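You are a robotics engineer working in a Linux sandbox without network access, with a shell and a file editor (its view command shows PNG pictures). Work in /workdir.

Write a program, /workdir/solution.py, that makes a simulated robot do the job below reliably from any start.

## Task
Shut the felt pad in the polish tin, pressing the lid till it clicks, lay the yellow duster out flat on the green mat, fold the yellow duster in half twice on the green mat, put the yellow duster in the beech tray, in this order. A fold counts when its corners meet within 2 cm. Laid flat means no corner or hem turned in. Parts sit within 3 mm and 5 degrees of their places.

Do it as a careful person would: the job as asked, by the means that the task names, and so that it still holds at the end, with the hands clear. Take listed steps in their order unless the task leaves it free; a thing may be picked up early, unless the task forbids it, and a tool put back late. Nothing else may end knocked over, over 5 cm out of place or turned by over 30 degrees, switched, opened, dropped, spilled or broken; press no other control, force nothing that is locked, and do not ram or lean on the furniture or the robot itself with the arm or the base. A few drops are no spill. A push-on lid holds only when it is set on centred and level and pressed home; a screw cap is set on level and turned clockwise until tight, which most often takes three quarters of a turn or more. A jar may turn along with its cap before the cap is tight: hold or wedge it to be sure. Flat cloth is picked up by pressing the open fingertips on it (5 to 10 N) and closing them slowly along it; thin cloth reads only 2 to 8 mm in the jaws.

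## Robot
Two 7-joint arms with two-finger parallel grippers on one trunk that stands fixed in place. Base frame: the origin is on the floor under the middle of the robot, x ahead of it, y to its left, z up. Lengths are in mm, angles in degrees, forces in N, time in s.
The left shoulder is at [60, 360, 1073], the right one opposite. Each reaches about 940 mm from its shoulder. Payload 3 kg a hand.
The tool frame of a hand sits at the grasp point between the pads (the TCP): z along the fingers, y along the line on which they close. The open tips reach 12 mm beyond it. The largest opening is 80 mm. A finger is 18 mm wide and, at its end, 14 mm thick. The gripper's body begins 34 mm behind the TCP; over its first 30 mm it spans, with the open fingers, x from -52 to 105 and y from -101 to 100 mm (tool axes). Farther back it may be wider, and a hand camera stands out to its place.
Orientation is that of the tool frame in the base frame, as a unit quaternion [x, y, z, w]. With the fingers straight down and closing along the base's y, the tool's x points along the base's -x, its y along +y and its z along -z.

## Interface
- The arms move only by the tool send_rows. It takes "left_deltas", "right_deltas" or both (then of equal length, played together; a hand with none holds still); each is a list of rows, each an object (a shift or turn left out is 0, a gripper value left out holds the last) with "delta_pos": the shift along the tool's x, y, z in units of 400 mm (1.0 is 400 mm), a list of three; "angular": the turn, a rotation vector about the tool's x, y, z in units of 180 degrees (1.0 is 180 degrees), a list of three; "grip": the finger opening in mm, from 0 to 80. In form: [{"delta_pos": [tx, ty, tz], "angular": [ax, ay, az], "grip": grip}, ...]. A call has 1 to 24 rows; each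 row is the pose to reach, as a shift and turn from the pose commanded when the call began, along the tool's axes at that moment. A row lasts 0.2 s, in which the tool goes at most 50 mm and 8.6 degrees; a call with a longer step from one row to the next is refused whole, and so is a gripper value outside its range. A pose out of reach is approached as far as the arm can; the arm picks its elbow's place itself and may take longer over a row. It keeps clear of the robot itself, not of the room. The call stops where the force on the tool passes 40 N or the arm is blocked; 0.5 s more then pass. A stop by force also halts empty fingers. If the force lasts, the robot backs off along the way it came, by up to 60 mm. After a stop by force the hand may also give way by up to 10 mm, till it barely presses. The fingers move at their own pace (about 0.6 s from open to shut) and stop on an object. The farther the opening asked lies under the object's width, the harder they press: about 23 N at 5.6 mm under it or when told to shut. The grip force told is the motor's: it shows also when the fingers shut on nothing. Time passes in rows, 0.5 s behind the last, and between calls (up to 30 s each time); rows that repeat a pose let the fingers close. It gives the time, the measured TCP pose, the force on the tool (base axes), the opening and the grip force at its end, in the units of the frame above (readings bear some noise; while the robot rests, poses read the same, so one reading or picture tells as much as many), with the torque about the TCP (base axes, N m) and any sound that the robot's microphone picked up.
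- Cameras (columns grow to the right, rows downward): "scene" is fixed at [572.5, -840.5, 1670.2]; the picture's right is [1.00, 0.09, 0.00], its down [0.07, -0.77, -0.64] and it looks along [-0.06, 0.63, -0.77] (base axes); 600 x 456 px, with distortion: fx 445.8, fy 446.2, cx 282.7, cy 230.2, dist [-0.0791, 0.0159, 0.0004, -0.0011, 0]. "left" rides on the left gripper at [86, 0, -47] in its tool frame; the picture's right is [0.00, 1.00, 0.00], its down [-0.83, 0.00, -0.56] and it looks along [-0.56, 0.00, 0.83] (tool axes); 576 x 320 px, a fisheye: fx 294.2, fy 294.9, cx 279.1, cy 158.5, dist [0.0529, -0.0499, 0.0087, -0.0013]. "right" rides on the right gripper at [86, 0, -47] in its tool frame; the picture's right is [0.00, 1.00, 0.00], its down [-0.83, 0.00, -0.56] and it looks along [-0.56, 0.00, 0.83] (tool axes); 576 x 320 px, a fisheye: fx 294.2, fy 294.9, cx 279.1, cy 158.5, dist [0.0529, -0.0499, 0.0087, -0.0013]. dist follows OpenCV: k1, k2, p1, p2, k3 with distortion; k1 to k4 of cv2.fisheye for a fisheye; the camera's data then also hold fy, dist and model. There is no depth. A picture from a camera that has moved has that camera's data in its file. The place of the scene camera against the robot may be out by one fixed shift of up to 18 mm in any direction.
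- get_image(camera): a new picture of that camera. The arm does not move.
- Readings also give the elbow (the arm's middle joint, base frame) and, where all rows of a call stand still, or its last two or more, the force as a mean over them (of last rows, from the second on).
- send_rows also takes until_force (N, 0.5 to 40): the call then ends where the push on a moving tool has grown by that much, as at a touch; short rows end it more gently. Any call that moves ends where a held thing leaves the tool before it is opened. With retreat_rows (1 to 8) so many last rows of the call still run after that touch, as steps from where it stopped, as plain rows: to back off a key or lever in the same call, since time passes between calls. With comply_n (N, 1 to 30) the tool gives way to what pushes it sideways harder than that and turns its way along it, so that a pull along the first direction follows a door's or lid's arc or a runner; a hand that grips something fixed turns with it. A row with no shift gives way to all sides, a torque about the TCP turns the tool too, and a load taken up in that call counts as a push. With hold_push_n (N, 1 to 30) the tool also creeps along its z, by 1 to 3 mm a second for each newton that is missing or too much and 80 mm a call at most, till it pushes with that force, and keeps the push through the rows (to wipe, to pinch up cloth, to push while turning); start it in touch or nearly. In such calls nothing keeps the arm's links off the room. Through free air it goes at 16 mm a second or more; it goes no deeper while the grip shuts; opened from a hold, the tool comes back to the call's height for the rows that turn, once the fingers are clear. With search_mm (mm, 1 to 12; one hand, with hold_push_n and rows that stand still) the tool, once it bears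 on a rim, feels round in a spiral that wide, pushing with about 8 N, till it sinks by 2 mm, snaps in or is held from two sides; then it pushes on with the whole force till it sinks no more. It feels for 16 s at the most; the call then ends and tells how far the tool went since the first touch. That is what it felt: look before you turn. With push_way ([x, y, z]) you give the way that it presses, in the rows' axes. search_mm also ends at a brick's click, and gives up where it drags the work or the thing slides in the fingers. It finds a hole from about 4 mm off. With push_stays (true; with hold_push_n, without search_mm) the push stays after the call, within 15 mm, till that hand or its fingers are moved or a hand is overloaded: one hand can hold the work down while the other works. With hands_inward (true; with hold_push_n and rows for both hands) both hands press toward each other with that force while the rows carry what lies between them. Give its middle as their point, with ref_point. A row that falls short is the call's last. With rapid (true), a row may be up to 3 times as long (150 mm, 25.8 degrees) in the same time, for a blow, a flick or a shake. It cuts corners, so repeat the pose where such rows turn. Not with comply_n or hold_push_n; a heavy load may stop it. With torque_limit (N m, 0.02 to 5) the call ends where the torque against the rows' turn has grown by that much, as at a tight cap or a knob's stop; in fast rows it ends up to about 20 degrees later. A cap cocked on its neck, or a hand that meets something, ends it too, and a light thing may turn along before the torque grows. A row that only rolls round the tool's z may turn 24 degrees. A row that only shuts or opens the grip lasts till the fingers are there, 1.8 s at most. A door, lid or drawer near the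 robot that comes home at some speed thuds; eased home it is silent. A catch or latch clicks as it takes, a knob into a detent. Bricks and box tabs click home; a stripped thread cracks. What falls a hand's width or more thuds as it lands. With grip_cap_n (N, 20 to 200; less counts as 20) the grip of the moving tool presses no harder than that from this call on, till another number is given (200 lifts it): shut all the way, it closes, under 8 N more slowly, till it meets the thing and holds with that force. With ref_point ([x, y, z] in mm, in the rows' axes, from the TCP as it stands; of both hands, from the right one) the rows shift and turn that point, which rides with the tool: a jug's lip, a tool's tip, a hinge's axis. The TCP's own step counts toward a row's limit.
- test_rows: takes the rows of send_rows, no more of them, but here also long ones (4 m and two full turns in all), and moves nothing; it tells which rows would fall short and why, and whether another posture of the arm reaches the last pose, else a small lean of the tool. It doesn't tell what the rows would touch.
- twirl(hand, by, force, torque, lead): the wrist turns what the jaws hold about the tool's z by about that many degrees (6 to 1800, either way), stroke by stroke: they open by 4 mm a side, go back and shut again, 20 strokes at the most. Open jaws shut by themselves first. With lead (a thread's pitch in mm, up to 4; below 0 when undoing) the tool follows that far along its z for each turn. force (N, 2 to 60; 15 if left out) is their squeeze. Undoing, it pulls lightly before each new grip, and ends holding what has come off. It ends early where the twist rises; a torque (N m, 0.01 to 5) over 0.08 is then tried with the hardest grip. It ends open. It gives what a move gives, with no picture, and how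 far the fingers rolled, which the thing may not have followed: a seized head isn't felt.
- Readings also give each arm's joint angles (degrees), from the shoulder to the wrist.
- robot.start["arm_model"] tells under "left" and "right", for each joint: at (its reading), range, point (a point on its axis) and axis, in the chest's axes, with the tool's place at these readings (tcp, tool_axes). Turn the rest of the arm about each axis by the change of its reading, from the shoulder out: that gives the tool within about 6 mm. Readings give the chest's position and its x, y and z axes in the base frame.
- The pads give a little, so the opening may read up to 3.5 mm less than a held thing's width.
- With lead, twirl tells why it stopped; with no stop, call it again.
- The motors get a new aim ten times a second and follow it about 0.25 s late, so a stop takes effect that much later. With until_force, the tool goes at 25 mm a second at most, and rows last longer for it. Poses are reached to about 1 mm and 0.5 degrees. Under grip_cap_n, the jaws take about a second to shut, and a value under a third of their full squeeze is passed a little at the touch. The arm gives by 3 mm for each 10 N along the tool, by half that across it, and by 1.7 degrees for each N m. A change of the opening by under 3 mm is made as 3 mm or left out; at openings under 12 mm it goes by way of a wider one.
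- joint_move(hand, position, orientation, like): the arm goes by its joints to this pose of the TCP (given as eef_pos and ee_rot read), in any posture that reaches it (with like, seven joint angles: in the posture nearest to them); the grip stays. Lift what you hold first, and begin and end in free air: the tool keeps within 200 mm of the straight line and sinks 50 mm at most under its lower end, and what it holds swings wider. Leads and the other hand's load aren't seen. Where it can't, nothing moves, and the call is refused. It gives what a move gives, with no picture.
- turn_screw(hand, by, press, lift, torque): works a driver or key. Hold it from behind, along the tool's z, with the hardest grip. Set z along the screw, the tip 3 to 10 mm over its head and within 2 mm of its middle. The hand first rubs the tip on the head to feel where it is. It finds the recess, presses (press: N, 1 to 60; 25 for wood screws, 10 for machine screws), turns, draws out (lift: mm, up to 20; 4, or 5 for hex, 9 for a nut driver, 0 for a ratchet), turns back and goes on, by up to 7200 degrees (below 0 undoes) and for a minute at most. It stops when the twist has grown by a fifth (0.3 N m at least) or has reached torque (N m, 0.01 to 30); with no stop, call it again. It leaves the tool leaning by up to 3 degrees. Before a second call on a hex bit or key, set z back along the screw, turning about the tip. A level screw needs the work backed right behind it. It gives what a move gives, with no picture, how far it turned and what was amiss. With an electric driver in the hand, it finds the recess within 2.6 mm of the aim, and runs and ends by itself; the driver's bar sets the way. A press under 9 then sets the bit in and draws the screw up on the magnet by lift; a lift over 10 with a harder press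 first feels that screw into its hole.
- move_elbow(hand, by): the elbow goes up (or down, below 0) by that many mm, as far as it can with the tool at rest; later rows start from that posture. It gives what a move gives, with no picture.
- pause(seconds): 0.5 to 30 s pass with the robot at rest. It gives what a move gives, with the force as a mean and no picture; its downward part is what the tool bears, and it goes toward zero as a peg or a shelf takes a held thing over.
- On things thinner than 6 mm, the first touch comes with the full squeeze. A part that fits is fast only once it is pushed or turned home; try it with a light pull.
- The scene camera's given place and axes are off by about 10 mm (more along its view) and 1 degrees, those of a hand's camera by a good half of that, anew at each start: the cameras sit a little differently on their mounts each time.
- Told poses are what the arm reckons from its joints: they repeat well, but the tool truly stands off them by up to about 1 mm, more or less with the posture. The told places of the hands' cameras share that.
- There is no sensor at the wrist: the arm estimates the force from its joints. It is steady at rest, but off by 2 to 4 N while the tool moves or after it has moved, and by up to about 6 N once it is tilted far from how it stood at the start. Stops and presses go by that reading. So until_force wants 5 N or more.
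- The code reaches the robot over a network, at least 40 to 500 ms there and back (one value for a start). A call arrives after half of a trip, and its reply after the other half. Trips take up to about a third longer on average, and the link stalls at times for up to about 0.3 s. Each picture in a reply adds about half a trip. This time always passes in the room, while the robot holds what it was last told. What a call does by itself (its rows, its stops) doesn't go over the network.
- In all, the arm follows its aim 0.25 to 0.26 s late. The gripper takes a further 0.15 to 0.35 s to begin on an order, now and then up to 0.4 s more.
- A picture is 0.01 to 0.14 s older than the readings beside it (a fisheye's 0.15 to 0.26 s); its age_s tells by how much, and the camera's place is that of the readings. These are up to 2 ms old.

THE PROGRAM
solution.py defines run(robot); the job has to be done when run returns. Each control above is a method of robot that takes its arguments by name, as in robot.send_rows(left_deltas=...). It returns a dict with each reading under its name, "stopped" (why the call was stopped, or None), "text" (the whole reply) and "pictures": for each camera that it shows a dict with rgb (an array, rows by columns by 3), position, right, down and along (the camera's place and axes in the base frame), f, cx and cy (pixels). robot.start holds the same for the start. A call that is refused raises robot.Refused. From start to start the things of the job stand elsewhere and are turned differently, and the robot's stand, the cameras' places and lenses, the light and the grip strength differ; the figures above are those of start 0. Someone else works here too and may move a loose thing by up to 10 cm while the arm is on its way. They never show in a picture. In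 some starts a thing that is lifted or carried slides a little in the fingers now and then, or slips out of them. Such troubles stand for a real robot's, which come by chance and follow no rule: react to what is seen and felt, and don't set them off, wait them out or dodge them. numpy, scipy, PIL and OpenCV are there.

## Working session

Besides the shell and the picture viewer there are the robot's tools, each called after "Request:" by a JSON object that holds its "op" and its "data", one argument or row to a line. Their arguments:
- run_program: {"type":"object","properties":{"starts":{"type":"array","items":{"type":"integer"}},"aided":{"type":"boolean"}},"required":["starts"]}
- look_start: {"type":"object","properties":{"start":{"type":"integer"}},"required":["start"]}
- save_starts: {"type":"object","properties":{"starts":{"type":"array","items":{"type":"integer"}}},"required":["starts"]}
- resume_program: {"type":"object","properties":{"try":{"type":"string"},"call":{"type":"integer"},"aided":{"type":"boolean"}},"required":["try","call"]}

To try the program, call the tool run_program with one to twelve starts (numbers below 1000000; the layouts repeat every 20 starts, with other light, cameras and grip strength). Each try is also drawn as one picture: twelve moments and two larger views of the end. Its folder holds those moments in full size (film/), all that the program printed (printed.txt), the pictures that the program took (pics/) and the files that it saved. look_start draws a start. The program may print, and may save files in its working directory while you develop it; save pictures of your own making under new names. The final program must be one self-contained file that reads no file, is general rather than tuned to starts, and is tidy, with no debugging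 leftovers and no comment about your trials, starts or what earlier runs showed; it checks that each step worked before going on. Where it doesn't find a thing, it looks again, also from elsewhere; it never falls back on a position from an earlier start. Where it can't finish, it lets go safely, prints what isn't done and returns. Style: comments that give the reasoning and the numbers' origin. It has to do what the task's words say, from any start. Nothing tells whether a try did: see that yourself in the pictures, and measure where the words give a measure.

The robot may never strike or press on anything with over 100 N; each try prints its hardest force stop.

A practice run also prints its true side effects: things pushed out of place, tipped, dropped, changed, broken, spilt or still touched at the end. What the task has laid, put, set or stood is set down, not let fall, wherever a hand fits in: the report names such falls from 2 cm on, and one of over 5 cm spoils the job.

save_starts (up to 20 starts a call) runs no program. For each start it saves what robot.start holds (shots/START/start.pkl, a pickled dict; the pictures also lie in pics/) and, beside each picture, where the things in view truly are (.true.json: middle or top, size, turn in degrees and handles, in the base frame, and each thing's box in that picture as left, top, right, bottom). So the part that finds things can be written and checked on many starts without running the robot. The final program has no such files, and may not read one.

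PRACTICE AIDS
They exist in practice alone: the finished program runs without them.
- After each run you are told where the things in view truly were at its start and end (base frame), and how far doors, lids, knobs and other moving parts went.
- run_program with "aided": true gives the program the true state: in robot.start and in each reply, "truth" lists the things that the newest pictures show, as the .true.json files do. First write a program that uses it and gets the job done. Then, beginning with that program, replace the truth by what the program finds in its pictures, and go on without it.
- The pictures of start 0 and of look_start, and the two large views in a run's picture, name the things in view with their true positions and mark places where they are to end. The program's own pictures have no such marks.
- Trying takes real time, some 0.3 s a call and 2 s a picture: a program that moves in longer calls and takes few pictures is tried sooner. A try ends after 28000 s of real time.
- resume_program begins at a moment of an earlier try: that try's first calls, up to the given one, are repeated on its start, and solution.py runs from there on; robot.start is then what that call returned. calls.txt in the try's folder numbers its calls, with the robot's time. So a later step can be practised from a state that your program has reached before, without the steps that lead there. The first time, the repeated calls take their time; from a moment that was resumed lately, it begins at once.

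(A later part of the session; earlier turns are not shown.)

```bash
cd /workdir; ls; ls dev runs | head -150; cat dev/base.py
```

```text
__pycache__
dev
pics
runs
shots
solution.py
start0
viz
dev:
base.py
drawlay.py
e1.py
e2.py
e3.py
e4.py
e5.py
e6.py
e7.py
e8.py
e9.py
layouts.py
lib1.py
lib2.py
lib3.py
mk.sh
mont.py
mp.py
zs.py

runs:
002_start0
003_start6
004_start13
004_start16
004_start6
004_start9
005_start0
005_start10
005_start11
005_start16
005_start18
005_start5
005_start7
005_start8
007_start0
007_start10
007_start11
007_start20
007_start27
007_start30
007_start31
007_start40
007_start51
007_start60
007_start7
007_start71
008_start0
008_start10
008_start11
008_start20
008_start27
008_start31
008_start40
008_start47
008_start51
008_start60
008_start7
008_start71
009_start0
009_start10
009_start11
009_start18
009_start20
009_start27
009_start31
009_start40
009_start51
009_start60
009_start7
009_start71
010_start0
010_start13
010_start14
010_start15
010_start16
010_start17
010_start19
010_start2
010_start3
010_start4
010_start6
010_start9
011_start0
011_start10
011_start11
011_start20
011_start27
011_start30
011_start31
011_start40
011_start51
011_start60
011_start7
011_start71
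import numpy as np, cv2, pickle, time
from scipy.spatial.transform import Rotation as Rot, Slerp

T0 = time.time()
import builtins
LOG = open('log.txt', 'w')
say = builtins.print
def print(*a): builtins.print(*a, file=LOG, flush=True)
def tool(yaw=0.0, pitch=0.0, roll=0.0):
    """yaw about base z; pitch>0 swings the fingers toward the camera side (camera looks more down)."""
    return (Rot.from_euler('z', yaw, degrees=True) * Rot.from_quat([0, 1, 0, 0])
            * Rot.from_euler('y', pitch, degrees=True) * Rot.from_euler('x', roll, degrees=True))

class Bot:
    def __init__(s, robot):
        s.r = robot; s.last = robot.start; s.n = 0
        s.cmd = {h: s.pose(h) for h in ('left', 'right')}
    def pose(s, h):
        return np.array(s.last[h + '_eef_pos'], float), Rot.from_quat(s.last[h + '_ee_rot'])
    def sync(s, h): s.cmd[h] = s.pose(h)
    def send(s, paths, **kw):
        args = {}
        for h, path in paths.items():
            p0, R0 = s.cmd[h]; rows = []
            for p, R, g in path:
                row = {'delta_pos': (R0.inv().apply(p - p0) / 400).tolist(), 'angular': ((R0.inv() * R).as_rotvec() / np.pi).tolist()}
                if g is not None: row['grip'] = float(g)
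                rows.append(row)
            args[h + '_deltas'] = rows
        s.last = s.r.send_rows(**args, **kw)
        for h, path in paths.items():
            if s.last['stopped'] or 'hold_push_n' in kw or 'comply_n' in kw: s.sync(h)
            else: s.cmd[h] = (np.array(path[-1][0], float), path[-1][1])
        return s.last
    def go(s, step=40, turn=8, verbose=False, opts=None, **goals):
        """goals: hand=[(pos, rot, grip), ...] waypoints, same count for both hands."""
        goals = {h: (g if isinstance(g, list) else [g]) for h, g in goals.items()}
        paths = {h: [] for h in goals}; cur = dict(s.cmd)
        for k in range(len(next(iter(goals.values())))):
            n = 1; W = {}
            for h, g in goals.items():
                p, R, gr = (tuple(g[k]) + (None, None))[:3]
                p = cur[h][0] if p is None else np.array(p, float); R = cur[h][1] if R is None else R
                W[h] = p, R, gr
                n = max(n, int(np.ceil(np.linalg.norm(p - cur[h][0]) / step)), int(np.ceil(np.degrees((cur[h][1].inv() * R).magnitude()) / turn)))
            for h, (p, R, gr) in W.items():
                p0, R0 = cur[h]; rv = (R0.inv() * R).as_rotvec()
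                paths[h] += [(p0 + (p - p0) * i / n, R0 * Rot.from_rotvec(rv * i / n), gr) for i in range(1, n + 1)]
                cur[h] = p, R
        N = len(next(iter(paths.values())))
        for i in range(0, N, 24):
            r = s.send({h: p[i:i + 24] for h, p in paths.items()}, **(opts or {}))
            if verbose: print(r['text'])
            if r['stopped']:
                
                if 'as was asked' not in r['stopped']: print('STOPPED', r['stopped'])
                break
        for h in goals:
            e = np.linalg.norm(s.pose(h)[0] - s.cmd[h][0])
            if e > 2: print('  off', h, round(e, 1), s.pose(h)[0], s.cmd[h][0].round(1), [l for l in r['text'].split(chr(10)) if not l.startswith(('left_', 'right_', 'chest', 'time', 'left joints', 'right joints', 'truth'))])
            if 2 < e and not r['stopped']:
                s.last = s.r.pause(seconds=0.5); e = np.linalg.norm(s.pose(h)[0] - s.cmd[h][0]); print('     then', round(e, 1))
                if e > 1.5: s.cmd[h] = (s.pose(h)[0], s.cmd[h][1])
        return r
    def pic(s, cam, name=None):
        r = s.r.get_image(camera=cam)
        p = r['pictures'][cam]
        if name: pickle.dump((p, r.get('truth')), open(name + '.pkl', 'wb'))
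        s.truth = r.get('truth')
        return p
    def show(s, h, tag=''):
        l = s.last
        print(f"{tag} t={l['time']} {h} pos={l[h+'_eef_pos']} F={l[h+'_contact_force']} open={l[h+'_opening']} gf={l[h+'_grasp_force']} real={time.time()-T0:.0f}")
def thing(truth, name, key=None):
    ts = truth['things'] if isinstance(truth, dict) else truth
    for t in ts:
        if t['name'] == name and (key is None or key in t): return t

KEYS = {(407.2, 54.4): 3, (479.9, 248.9): 8, (489.6, 248.4): 5, (622.2, 267.8): 17, (535.7, 118.9): 27, (665.7, 112.1): 71, (610.1, 100.5): 9, (510.2, 176.7): 2, (541.6, 144.7): 11, (552.6, 112.9): 13, (408.6, 41.0): 6, (657.9, 112.9): 14, (483.3, 252.6): 19, (542.0, 141.5): 60, (552.1, 95.8): 30, (601.2, 195.8): 51, (547.3, 166.6): 7, (559.3, 118.4): 0, (519.0, 111.4): 31, (482.4, 49.7): 20, (574.7, 160.7): 10, (577.1, 166.3): 18, (600.4, 117.9): 15, (619.0, 205.5): 47, (521.3, 119.2): 12, (555.3, 149.4): 16, (587.8, 118.2): 50, (567.5, 30.0): 4, (479.2, 76.5): 40, (590.5, 111.4): 38, (510.1, 131.3): 1, (488.1, 208.5): 28}
def start_no(robot): return KEYS.get(tuple(robot.start['left_eef_pos'][:2]))
Z = np.array([0, 0, 1.0])
def touch(b, h, xy, zs, R, W, above=22):
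    up = -R.apply([0, 0, 1])
    p = np.array([xy[0], xy[1], zs]) + up * 12
    b.go(**{h: (p + Z * above, R, W)})
    b.go(step=5, opts=dict(until_force=5), **{h: (p - Z * 30, R, W)}); b.show(h, 'touch')
def shut(b, h, W, push=7, n=4):
    p, R = b.cmd[h]
    rows = [(p, R, W)] * 2 + [(p, R, w) for w in np.linspace(W, 14, n + 1)[1:]] + [(p, R, 0)] * 2
    r = b.send({h: rows}, hold_push_n=push); b.show(h, 'pinch')
def pinch(b, h, xy, zs, R, W=36, push=7, n=4):
    touch(b, h, xy, zs, R, W); shut(b, h, W, push, n)
def slide(b, h, d, push=5, step=16, R1=None):
    p, R = b.cmd[h]; n = int(np.ceil(np.linalg.norm(d) / step))
    rv = np.zeros(3) if R1 is None else (R.inv() * R1).as_rotvec()
    rows = [(p, R, None)] + [(p + np.array(d) * i / n, R * Rot.from_rotvec(rv * i / n), None) for i in range(1, n + 1)]
    b.send({h: rows}, hold_push_n=push); b.show(h, 'slide')
def dus(b):
    d = thing(b.truth, 'yellow duster')
    if d: print('   duster', np.int_(d['centre']).tolist(), np.int_(d['own_corners']).tolist(), 'open', d['lies_open'], 'top', d['top_z'])
    return d
def over(b, h, c, yaw=0, z=1060):
    R = tool(yaw, 30)
    off = Rot.from_euler('z', yaw, degrees=True).apply([25, 0, 0])
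    b.go(**{h: ([c[0] + off[0], c[1] + off[1], z], R, 80)})
    b.pic(h); return dus(b)

def unit(a):
    a = np.array([a[0], a[1], 0.0]); return a / np.linalg.norm(a)
def ang(a): return np.degrees(np.arctan2(a[1], a[0]))
def show2(b, hs, tag):
    for h in hs: b.show(h, tag)

def pinchN(b, spots, W, push=7, zs=743, inward=0):
    """spots: hand -> (xy, R)"""
    P = {h: np.array([q[0], q[1], zs]) - R.apply([0, 0, 12]) for h, (q, R) in spots.items()}
    b.go(**{h: [(P[h] + Z * 60, spots[h][1], W), (P[h] + Z * 10,)] for h in P})
    b.go(step=4, opts=dict(until_force=5), **{h: (P[h] - Z * 20,) for h in P}); show2(b, P, 'touch')
    b.send({h: [(b.cmd[h][0], spots[h][1], w) for w in [W, W, 0]] for h in P}, hold_push_n=push); show2(b, P, 'pinch')
    for h in P: b.cmd[h] = (b.cmd[h][0] - Z * 2, spots[h][1])
    b.send({h: [(b.cmd[h][0] + Z * 2, spots[h][1], 0)] * 2 for h in P}); show2(b, P, 'shut')
def bring(b, T, dx=-80):
    d = thing(T, 'yellow duster'); c = np.array(d['centre']); oc = np.array(d['own_corners'])
    mat = np.array(thing(T, 'green mat')['top']); bd = thing(T, 'polished walnut board')
    q = np.array(d['corners']); q = q[np.argsort(q[:, 0])]; u = unit(q[2:].mean(0) - q[:2].mean(0)); v = np.array([u[1], -u[0], 0])
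    R = tool(ang(u) - 90)
    tr = thing(T, 'beech tray', 'top')['top']
    goal = mat.copy(); goal[1] = (max(tr[1] + 125, mat[1] - 200) + min(bd['centre'][1] - 95, mat[1] + 200)) / 2
    b.go(right=([450, -520, 1050], tool(0)), left=([c[0], c[1], 900], R))
    touch(b, 'left', c, 775, R, 80)
    slide(b, 'left', [0, bd['centre'][1] - 85 - 25 - b.cmd['left'][0][1], 0], step=30)
    p = b.cmd['left'][0]
    b.go(step=5, opts=dict(until_force=5), left=(p - Z * 30, R)); b.show('left', 'touch')
    dd = goal + [dx, 0, 0] - b.cmd['left'][0]; dd[2] = 0
    p, R0 = b.cmd['left']
    turn = -90 - ang(oc[3] - oc[0])
    rows = [(p + dd * i / 7, R0, None) for i in range(8)] + [(p + dd, Rot.from_euler('z', turn * i / 9, degrees=True) * R0, None) for i in range(1, 10)]
    b.send({'left': rows}, hold_push_n=5)
    b.go(left=(b.cmd['left'][0] + Z * 40,))
    return goal
def frame(oc):
    e = unit(oc[3] - oc[0]); n = np.array([-e[1], e[0], 0]); return e, n
def seq(*ws): return {h: [w[h] for w in ws] for h in ws[0]}
def brief(tag, d):
    say(tag, np.int_(d['own_corners']).tolist(), d['lies_open'], d['top_z'])
```

```bash
cd /workdir; cat dev/lib1.py dev/lib2.py dev/lib3.py
```

```text
def st(b, tag, out=False):
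    d = thing(b.last['truth'], 'yellow duster')
    if d:
        oc = np.array(d['own_corners']); D = lambda i, j: int(np.linalg.norm(oc[i] - oc[j]))
        (say if out else print)('  >', tag, b.last['time'], np.int_(oc).tolist(), d['lies_open'], d['top_z'], 'd01,32,03,12', D(0, 1), D(3, 2), D(0, 3), D(1, 2))
def look(b, goal):
    b.go(right=([450, goal[1] - 380, 1000], tool(45)), left=([goal[0], goal[1] + 100, 1000], tool(-90)))
    return over(b, 'left', goal, -90)
def ready(b, sp, z=900):
    b.go(left=([sp['left'][0][0], sp['left'][0][1], z + 50], sp['left'][1]))
    b.go(**{h: ([q[0], q[1], z], R) for h, (q, R) in sp.items()})
SG = (('left', 1), ('right', -1)); H = ('left', 'right')
def V(x, y, z=0.0): return np.array([x, y, z], float)
def flat(p): return V(p[0], p[1])
def dirn(a): return V(np.cos(np.radians(a)), np.sin(np.radians(a)))
def perp(e): return V(-e[1], e[0])
def rect(c, a, lx, ly): return np.array([flat(c) + sx * lx / 2 * dirn(a) + sy * ly / 2 * dirn(a + 90) for sx, sy in [(-1, -1), (1, -1), (1, 1), (-1, 1)]])
def outside(P, q): return -cv2.pointPolygonTest(np.float32(P[:, :2]), (float(q[0]), float(q[1])), True)
W0 = {}
def upd(b):
    for t in b.last.get('truth') or []: W0[t['name'] + ('top' if 'top' in t else '')] = t
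NP = [0]
def snap(b, cam, tag):
    NP[0] += 1; b.pic(cam, f'p{NP[0]:02d}_{tag}')
    for t in b.truth or []: W0[t['name'] + ('top' if 'top' in t else '')] = t
def tray(): t = W0['beech traytop']; return flat(t['top']), (t['yaw'] + 45) % 90 - 45
def board(): t = W0['polished walnut board']; return flat(t['centre']), (t['yaw'] + 180) % 180 - 90
def pos(n): return flat(W0[n]['centre'])
def view(b, h, c, yaw, z, tag):
    off = Rot.from_euler('z', yaw, degrees=True).apply([25, 0, 0])
    b.go(**{h: ([c[0] + off[0], c[1] + off[1], z], tool(yaw, 30), 80)}); snap(b, h, tag)
def best_yaw(c, r, others):
    T = rect(*tray(), 236, 236)
    def room(a):
        pts = [c + s * (r + 18) * dirn(a + 90) for s in (1, -1)]
        return min(40, *[outside(T, p) for p in pts], *[np.linalg.norm(p - o) - 30 for p in pts for o in others]) - abs(a) * .02
    return max(range(-90, 91, 10), key=room)
def tin_step(b):
    h = 'right'; names = ['felt pad', 'red tin lid', 'polish tin']
    def hover(n, top, yaw, tag, g=80):
        for k in range(2):
            c = pos(n); b.go(right=(c + Z * (top + 60), tool(yaw), g)); snap(b, h, tag)
            if np.linalg.norm(pos(n) - c) < 3: break
            say('moved', n, c, pos(n))
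        return pos(n)
    b.go(right=(pos('polish tin') + Z * 900, tool(0)))
    hover('polish tin', 781, -60, 'tinA'); b.go(right=(None, tool(30))); hover('polish tin', 781, 120, 'tinB'); b.go(right=(None, tool(30)))
    y = best_yaw(pos('felt pad'), 20, [pos(n) for n in names[1:]])
    b.go(right=(pos('felt pad') + Z * 850, tool(y)))
    c = hover('felt pad', 757, y, 'pad')
    b.go(right=(c + Z * 790, None, 60)); b.go(step=10, right=(c + Z * 762.5,))
    b.go(opts=dict(grip_cap_n=20), right=(None, None, 0)); b.show(h, 'padgrip')
    b.go(right=(c + Z * 841, None, 0)); snap(b, h, 'padheld')
    t = pos('polish tin'); b.go(right=(t + Z * 841, None, 0)); snap(b, h, 'padover'); t = pos('polish tin')
    b.go(step=10, right=(t + Z * 812, None, 0)); b.go(step=4, right=(t + Z * 795, None, 0)); b.show(h, 'padin'); upd(b); print(W0['felt pad'])
    b.go(right=(None, None, 50)); print(b.last['text'][-200:]); b.go(right=(t + Z * 841, None, 80)); snap(b, h, 'padin'); print(W0['felt pad'])
    y = best_yaw(pos('red tin lid'), 30, [pos('polish tin')])
    b.go(right=(pos('red tin lid') + Z * 850, tool(y)))
    c = hover('red tin lid', 756, y, 'lid')
    b.go(right=(c + Z * 790,)); b.go(step=10, right=(c + Z * 756,))
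    b.go(opts=dict(grip_cap_n=40), right=(None, None, 0)); b.show(h, 'lidgrip')
    b.go(right=(c + Z * 841, None, 0)); snap(b, h, 'lidheld')
    t = pos('polish tin'); b.go(right=(t + Z * 841, None, 0)); snap(b, h, 'lidover'); t = pos('polish tin') + V(*LIDERR)
    b.go(step=10, right=(t + Z * 803, None, 0))
    b.go(step=3, opts=dict(until_force=6), right=(t + Z * 775, None, 0)); b.show(h, 'lidtouch'); print(b.last['text'][:600]); upd(b); print(W0['red tin lid'], W0['polish tin'])
    p, R = b.cmd[h]
    b.send({h: [(p, R, 0)] * 10}, hold_push_n=28, **(dict(search_mm=4) if SEARCH else {})); b.show(h, 'lidpress'); print(b.last['text'][:900]); print({k: v for k, v in b.last.items() if 'sound' in k or 'hear' in k}); upd(b)
    say('lid', LIDERR, SEARCH, W0['red tin lid']['centre'], W0['red tin lid']['tilt'], W0['polish tin']['centre'], 'click' in b.last['text'])
    b.go(right=(None, None, 80)); b.go(right=(t + Z * 845,)); snap(b, h, 'shut')
    b.go(opts=dict(grip_cap_n=200), right=(t + Z * 900,))
def move_tray(b, goals):
    c, a = tray(); g = lambda c, a, z: c + dirn(a + 90) * 114.5 + Z * z
    b.go(right=[(flat(b.cmd['right'][0]) + Z * 900,), (g(c, a, 840), tool(a), 40)]); snap(b, 'right', 'wall'); c, a = tray()
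    b.go(step=15, right=(g(c, a, 763), tool(a), 40)); b.go(right=(None, None, 0)); b.show('right', 'wall')
    b.go(step=20, turn=4, right=[(g(c, a, 763), tool(a), 0) for c, a in goals]); b.show('right', 'tray')
    b.go(right=(None, None, 30)); b.go(right=(b.cmd['right'][0] + Z * 130,)); upd(b); print(tray(), goals)
def plan_tray(edge):
    c, a = tray(); tin = pos('polish tin'); best = None
    for a1 in (a, a / 2, 0):
        for dx in range(-30, 201, 10):
            c1 = c + V(dx, 0); c1[1] += edge - rect(c1, a1, 236, 236)[:, 1].max()
            for way in ([(c1, a1)], [(c + V(dx, 0), a1), (c1, a1)]):
                ps = [(c, a)] + way; gap = min(outside(rect(p + (q - p) * k, u + (v - u) * k, 236, 236), tin) - 30 for (p, u), (q, v) in zip(ps, ps[1:]) for k in np.linspace(0, 1, 12)[1:])
                cost = np.linalg.norm(c1 - c) + abs(dx) + abs(a1 - a) + 30 * len(way) + 20 * max(0, 20 - gap)
                if gap > 8 and (best is None or cost < best[0]): best = cost, way
    return best[1] if best else None
def press(b, h, q, zs, R, W=80):
    b.go(**{h: [(flat(q) + Z * (zs + 70), R, W), (flat(q) + Z * (zs + 27),)]})
    b.go(step=5, opts=dict(until_force=5), **{h: (flat(q) + Z * 745,)}); b.show(h, 'press')
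def glide(b, h, q, R1, step=25, push=5):
    p, R = b.cmd[h]; d = flat(q) - flat(p); rv = (R.inv() * R1).as_rotvec()
    n = int(np.ceil(max(np.linalg.norm(d) / step, np.degrees(np.linalg.norm(rv)) / 8, 1)))
    b.send({h: [(p + d * i / n, R * Rot.from_rotvec(rv * i / n), None) for i in range(n + 1)]}, hold_push_n=push); b.show(h, 'glide')
def rise(b, hs, dz=50): b.go(**{h: (b.cmd[h][0] + Z * dz,) for h in hs})
def duster(): return np.array(W0['yellow duster']['own_corners']) * [1, 1, 0]
def look2(b, goal, tag):
    b.go(right=([goal[0] - 60, goal[1] - 330, 1000], tool(60)), left=([goal[0], goal[1] + 100, 1000], tool(-90)))
    view(b, 'left', goal, -90, 1060, tag); b.last['truth'] = b.truth
def land(b, sp, Ws, zs=743):
    P = {h: flat(q) + Z * zs - R.apply([0, 0, 12]) for h, (q, R) in sp.items()}
    b.go(**{h: [(P[h] + Z * 60, sp[h][1], Ws[h]), (P[h] + Z * 10,)] for h in P})
    b.go(step=4, opts=dict(until_force=5), **{h: (P[h] - Z * 20,) for h in P}); show2(b, P, 'touch')
def gather(b, sp, Ws, push=7, to=None, cap=None):
    to = to or {h: 0 for h in sp}
    b.send({h: [(b.cmd[h][0], sp[h][1], w) for w in [Ws[h], Ws[h], to[h]]] for h in sp}, hold_push_n=push, **({'grip_cap_n': cap} if cap else {})); show2(b, sp, 'pinch')
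    for h in sp: b.cmd[h] = (b.cmd[h][0] - Z * 2, sp[h][1])
    b.send({h: [(b.cmd[h][0] + Z * 2, sp[h][1], to[h])] * 2 for h in sp}); show2(b, sp, 'shut')
def spread(b, sp, W, drag=None):
    b.go(step=3, opts=dict(until_force=5), **{h: (flat(b.cmd[h][0]) + Z * 745,) for h in sp}); show2(b, sp, 'touch')
    b.send({h: [(b.cmd[h][0], sp[h][1], g) for g in (0, 0, 0, W, W)] for h in sp}, hold_push_n=6); show2(b, sp, 'spread')
def stretch(b, goal, pair):
    oc = duster(); pl, pr = oc[pair[0]], oc[pair[1]]; u = unit(pl - pr); lack = 424 - np.linalg.norm(pl - pr)
    sp = {'left': (pl - 32 * u, tool(-90)), 'right': (pr + 32 * u, tool(90))}
    ready(b, sp, 850); land(b, sp, {h: 0 for h in H}, 746)
    d = max(lack, 0) / 2 + 5; N = int(np.ceil(d / 4))
    b.send({h: [(b.cmd[h][0] + sg * u * d * max(i, 0) / N, sp[h][1], 0) for i in range(-2, N + 1)] for h, sg in SG}, hold_push_n=5); show2(b, H, 'stretched')
    rise(b, H, 60); upd(b); st(b, 'stretch'); print('   diag', lack, np.linalg.norm(duster()[0] - duster()[2]), np.linalg.norm(duster()[1] - duster()[3]))
def fetch(b):
    mat = flat(W0['green mattop']['top'])
    low = rect(*board(), 360, 170)[:, 1].min() - mat[1]; high = rect(*tray(), 236, 236)[:, 1].max() - mat[1]
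    L = np.clip(low - 175, -25, 55); home = None
    b.go(right=([450, -450, 1000], tool(0)))
    if high + 180 < L: L = max(high + 180, min(L, 19))
    else: move_tray(b, plan_tray(mat[1] + L - 180))
    goal = mat + V(0, L); print('lane', L, low, high)
    b.go(right=([goal[0] - 60, goal[1] - 330, 1000], tool(60)))
    q = np.array(W0['yellow duster']['corners']); c = pos('yellow duster'); q = q[np.argsort(q[:, 0])]; u = unit(q[2:].mean(0) - q[:2].mean(0))
    bc, ba = board(); B = rect(bc, ba, 360, 170)
    cands = [(abs(k) + 3 * abs(l - 12), c + k * u + l * perp(u)) for k in range(-110, 111, 5) for l in range(-15, 21, 5)]
    p = min([x for x in cands if max(outside(B, x[1] + s * 47 * u) for s in (1, -1)) < -10], key=lambda x: x[0])[1]; print('press offset', p - c)
    b.go(left=(p + Z * 900, tool(ang(u) - 90)))
    press(b, 'left', p, 770, tool(ang(u) - 90))
    nb = dirn(ba - 90); p1 = p + nb * (85 + 22 - (p - bc) @ nb)
    glide(b, 'left', p1, tool(ba - 90))
    b.go(step=5, opts=dict(until_force=5), left=(flat(b.cmd['left'][0]) + Z * 745,)); b.show('left', 'retouch')
    glide(b, 'left', goal + V((p - c) @ u, -30), tool(-90)); rise(b, ['left'], 60)
    view(b, 'left', goal, -90, 1060, 'strip0'); b.last['truth'] = b.truth; st(b, 'strip0')
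    oc = duster(); e, n = frame(oc); p = oc[0] + 131 * e + 42 * n; a0 = ang(e) - 12
    press(b, 'left', p, 750, tool(a0 - 90))
    glide(b, 'left', goal, tool(a0 - 90 - 45 - ang(e) / 2)); glide(b, 'left', goal + V(-128, 0), tool(-192)); rise(b, ['left'], 60)
    view(b, 'left', goal, -90, 1060, 'strip1'); b.last['truth'] = b.truth; st(b, 'strip1')
    return goal
def unpleat(b, goal, cap):
    oc = duster(); e, n = frame(oc); o = oc[0]; S = [[int((c - o) @ e), int((c - o) @ n)] for c in oc[1:]]
    P = lambda s, t, z=0: o + s * e + t * n + Z * z
    a = {'left': (S[0][0] + 27, S[0][1] - 32), 'right': (232, 24)}; z1 = {'left': (27, 275), 'right': (268, 270)}; hh = 115
    sp = {h: (P(*a[h]), tool(ang(n) - sg * 90)) for h, sg in SG}; Ws = {h: 38 for h in H}
    ready(b, sp); land(b, sp, Ws, 746); gather(b, sp, Ws, cap=cap); say('  tt', S, [(b.last[h + '_opening'], b.last[h + '_grasp_force']) for h in H])
    def w(k, z, g=0): return {h: (P(*(np.array(a[h]) * (1 - k) + np.array(z1[h]) * k), 755 + z), sp[h][1], g) for h in H}
    b.go(step=30, **seq(w(.12, hh * .65), w(.5, hh), w(.85, hh * .7), w(1.04, 30))); b.go(step=10, **w(1, 6)); show2(b, H, 'opened'); st(b, 'pulled')
    spread(b, sp, 46); rise(b, H)
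    look2(b, goal, 'flat0'); st(b, 'flat0', 1)
def fold1(b, goal, offs=(0, 0)):
    oc = duster()
    mL, mR = (oc[0] + oc[1]) / 2, (oc[3] + oc[2]) / 2; e = unit(mR - mL); n = perp(e)
    sp = {'left': (mL + 22 * e + offs[0] * n, tool(ang(n) - 90)), 'right': (mR - 22 * e + offs[1] * n, tool(ang(n) + 90))}; Ws = {h: 44 for h in H}
    ready(b, sp); land(b, sp, Ws); gather(b, sp, Ws)
    if min(b.last[h + '_opening'] for h in H) < 1: say('missed'); return False
    half = np.linalg.norm(mR - mL) / 2 - 22
    def at(x, z, g=0): return {h: ([x, goal[1] + sg * half, z], tool(-sg * 90), g) for h, sg in SG}
    x0 = (mL[0] + mR[0]) / 2
    b.go(step=25, **seq(at(x0, 930), at(goal[0] + 110, 925))); st(b, 'hang1'); show2(b, H, 'hang1')
    xe = goal[0] - 75
    b.go(step=20, **seq(at(goal[0] + 80, 885), at(xe + 30, 775), at(xe, 760))); st(b, 'down1')
    b.go(step=10, **seq(at(xe - 5, 762, 30), at(xe - 10, 770, 30), at(xe - 15, 810, 30)))
    look2(b, goal, 'fold1'); st(b, 'fold1'); oc = duster()
    mL, mR = (oc[0] + oc[1]) / 2, (oc[3] + oc[2]) / 2; e = unit(mR - mL); n = perp(e)
    press(b, 'left', (mL + mR) / 2 - 72 * n, 746, tool(ang(n))); glide(b, 'left', goal, tool(-90)); rise(b, ['left'], 60)
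    view(b, 'left', goal, -90, 1060, 'turned'); b.last['truth'] = b.truth; st(b, 'turned')
    return True
def rel(tag, u, v, pairs=False):
    """corner offsets: along u (length, away from fold 2) and v (toward the open edge)"""
    oc = np.array(W0['yellow duster']['own_corners']); D = max(np.linalg.norm(oc[i] - oc[j]) for i in range(4) for j in range(4))
    f = lambda d: (int(round(d @ u)), int(round(d @ v)))
    if pairs: say('  ', tag, 'c1-c0', f(oc[1] - oc[0]), 'c2-c3', f((oc[2] - oc[3]) - 2 * ((oc[2] - oc[3]) @ u) * u))
    else: say('  ', tag, 'max', int(D), 'c1,c0,c3,c2', [f(oc[i] - oc.mean(0)) for i in (1, 0, 3, 2)], W0['yellow duster']['lies_open'], W0['yellow duster']['top_z'])
```

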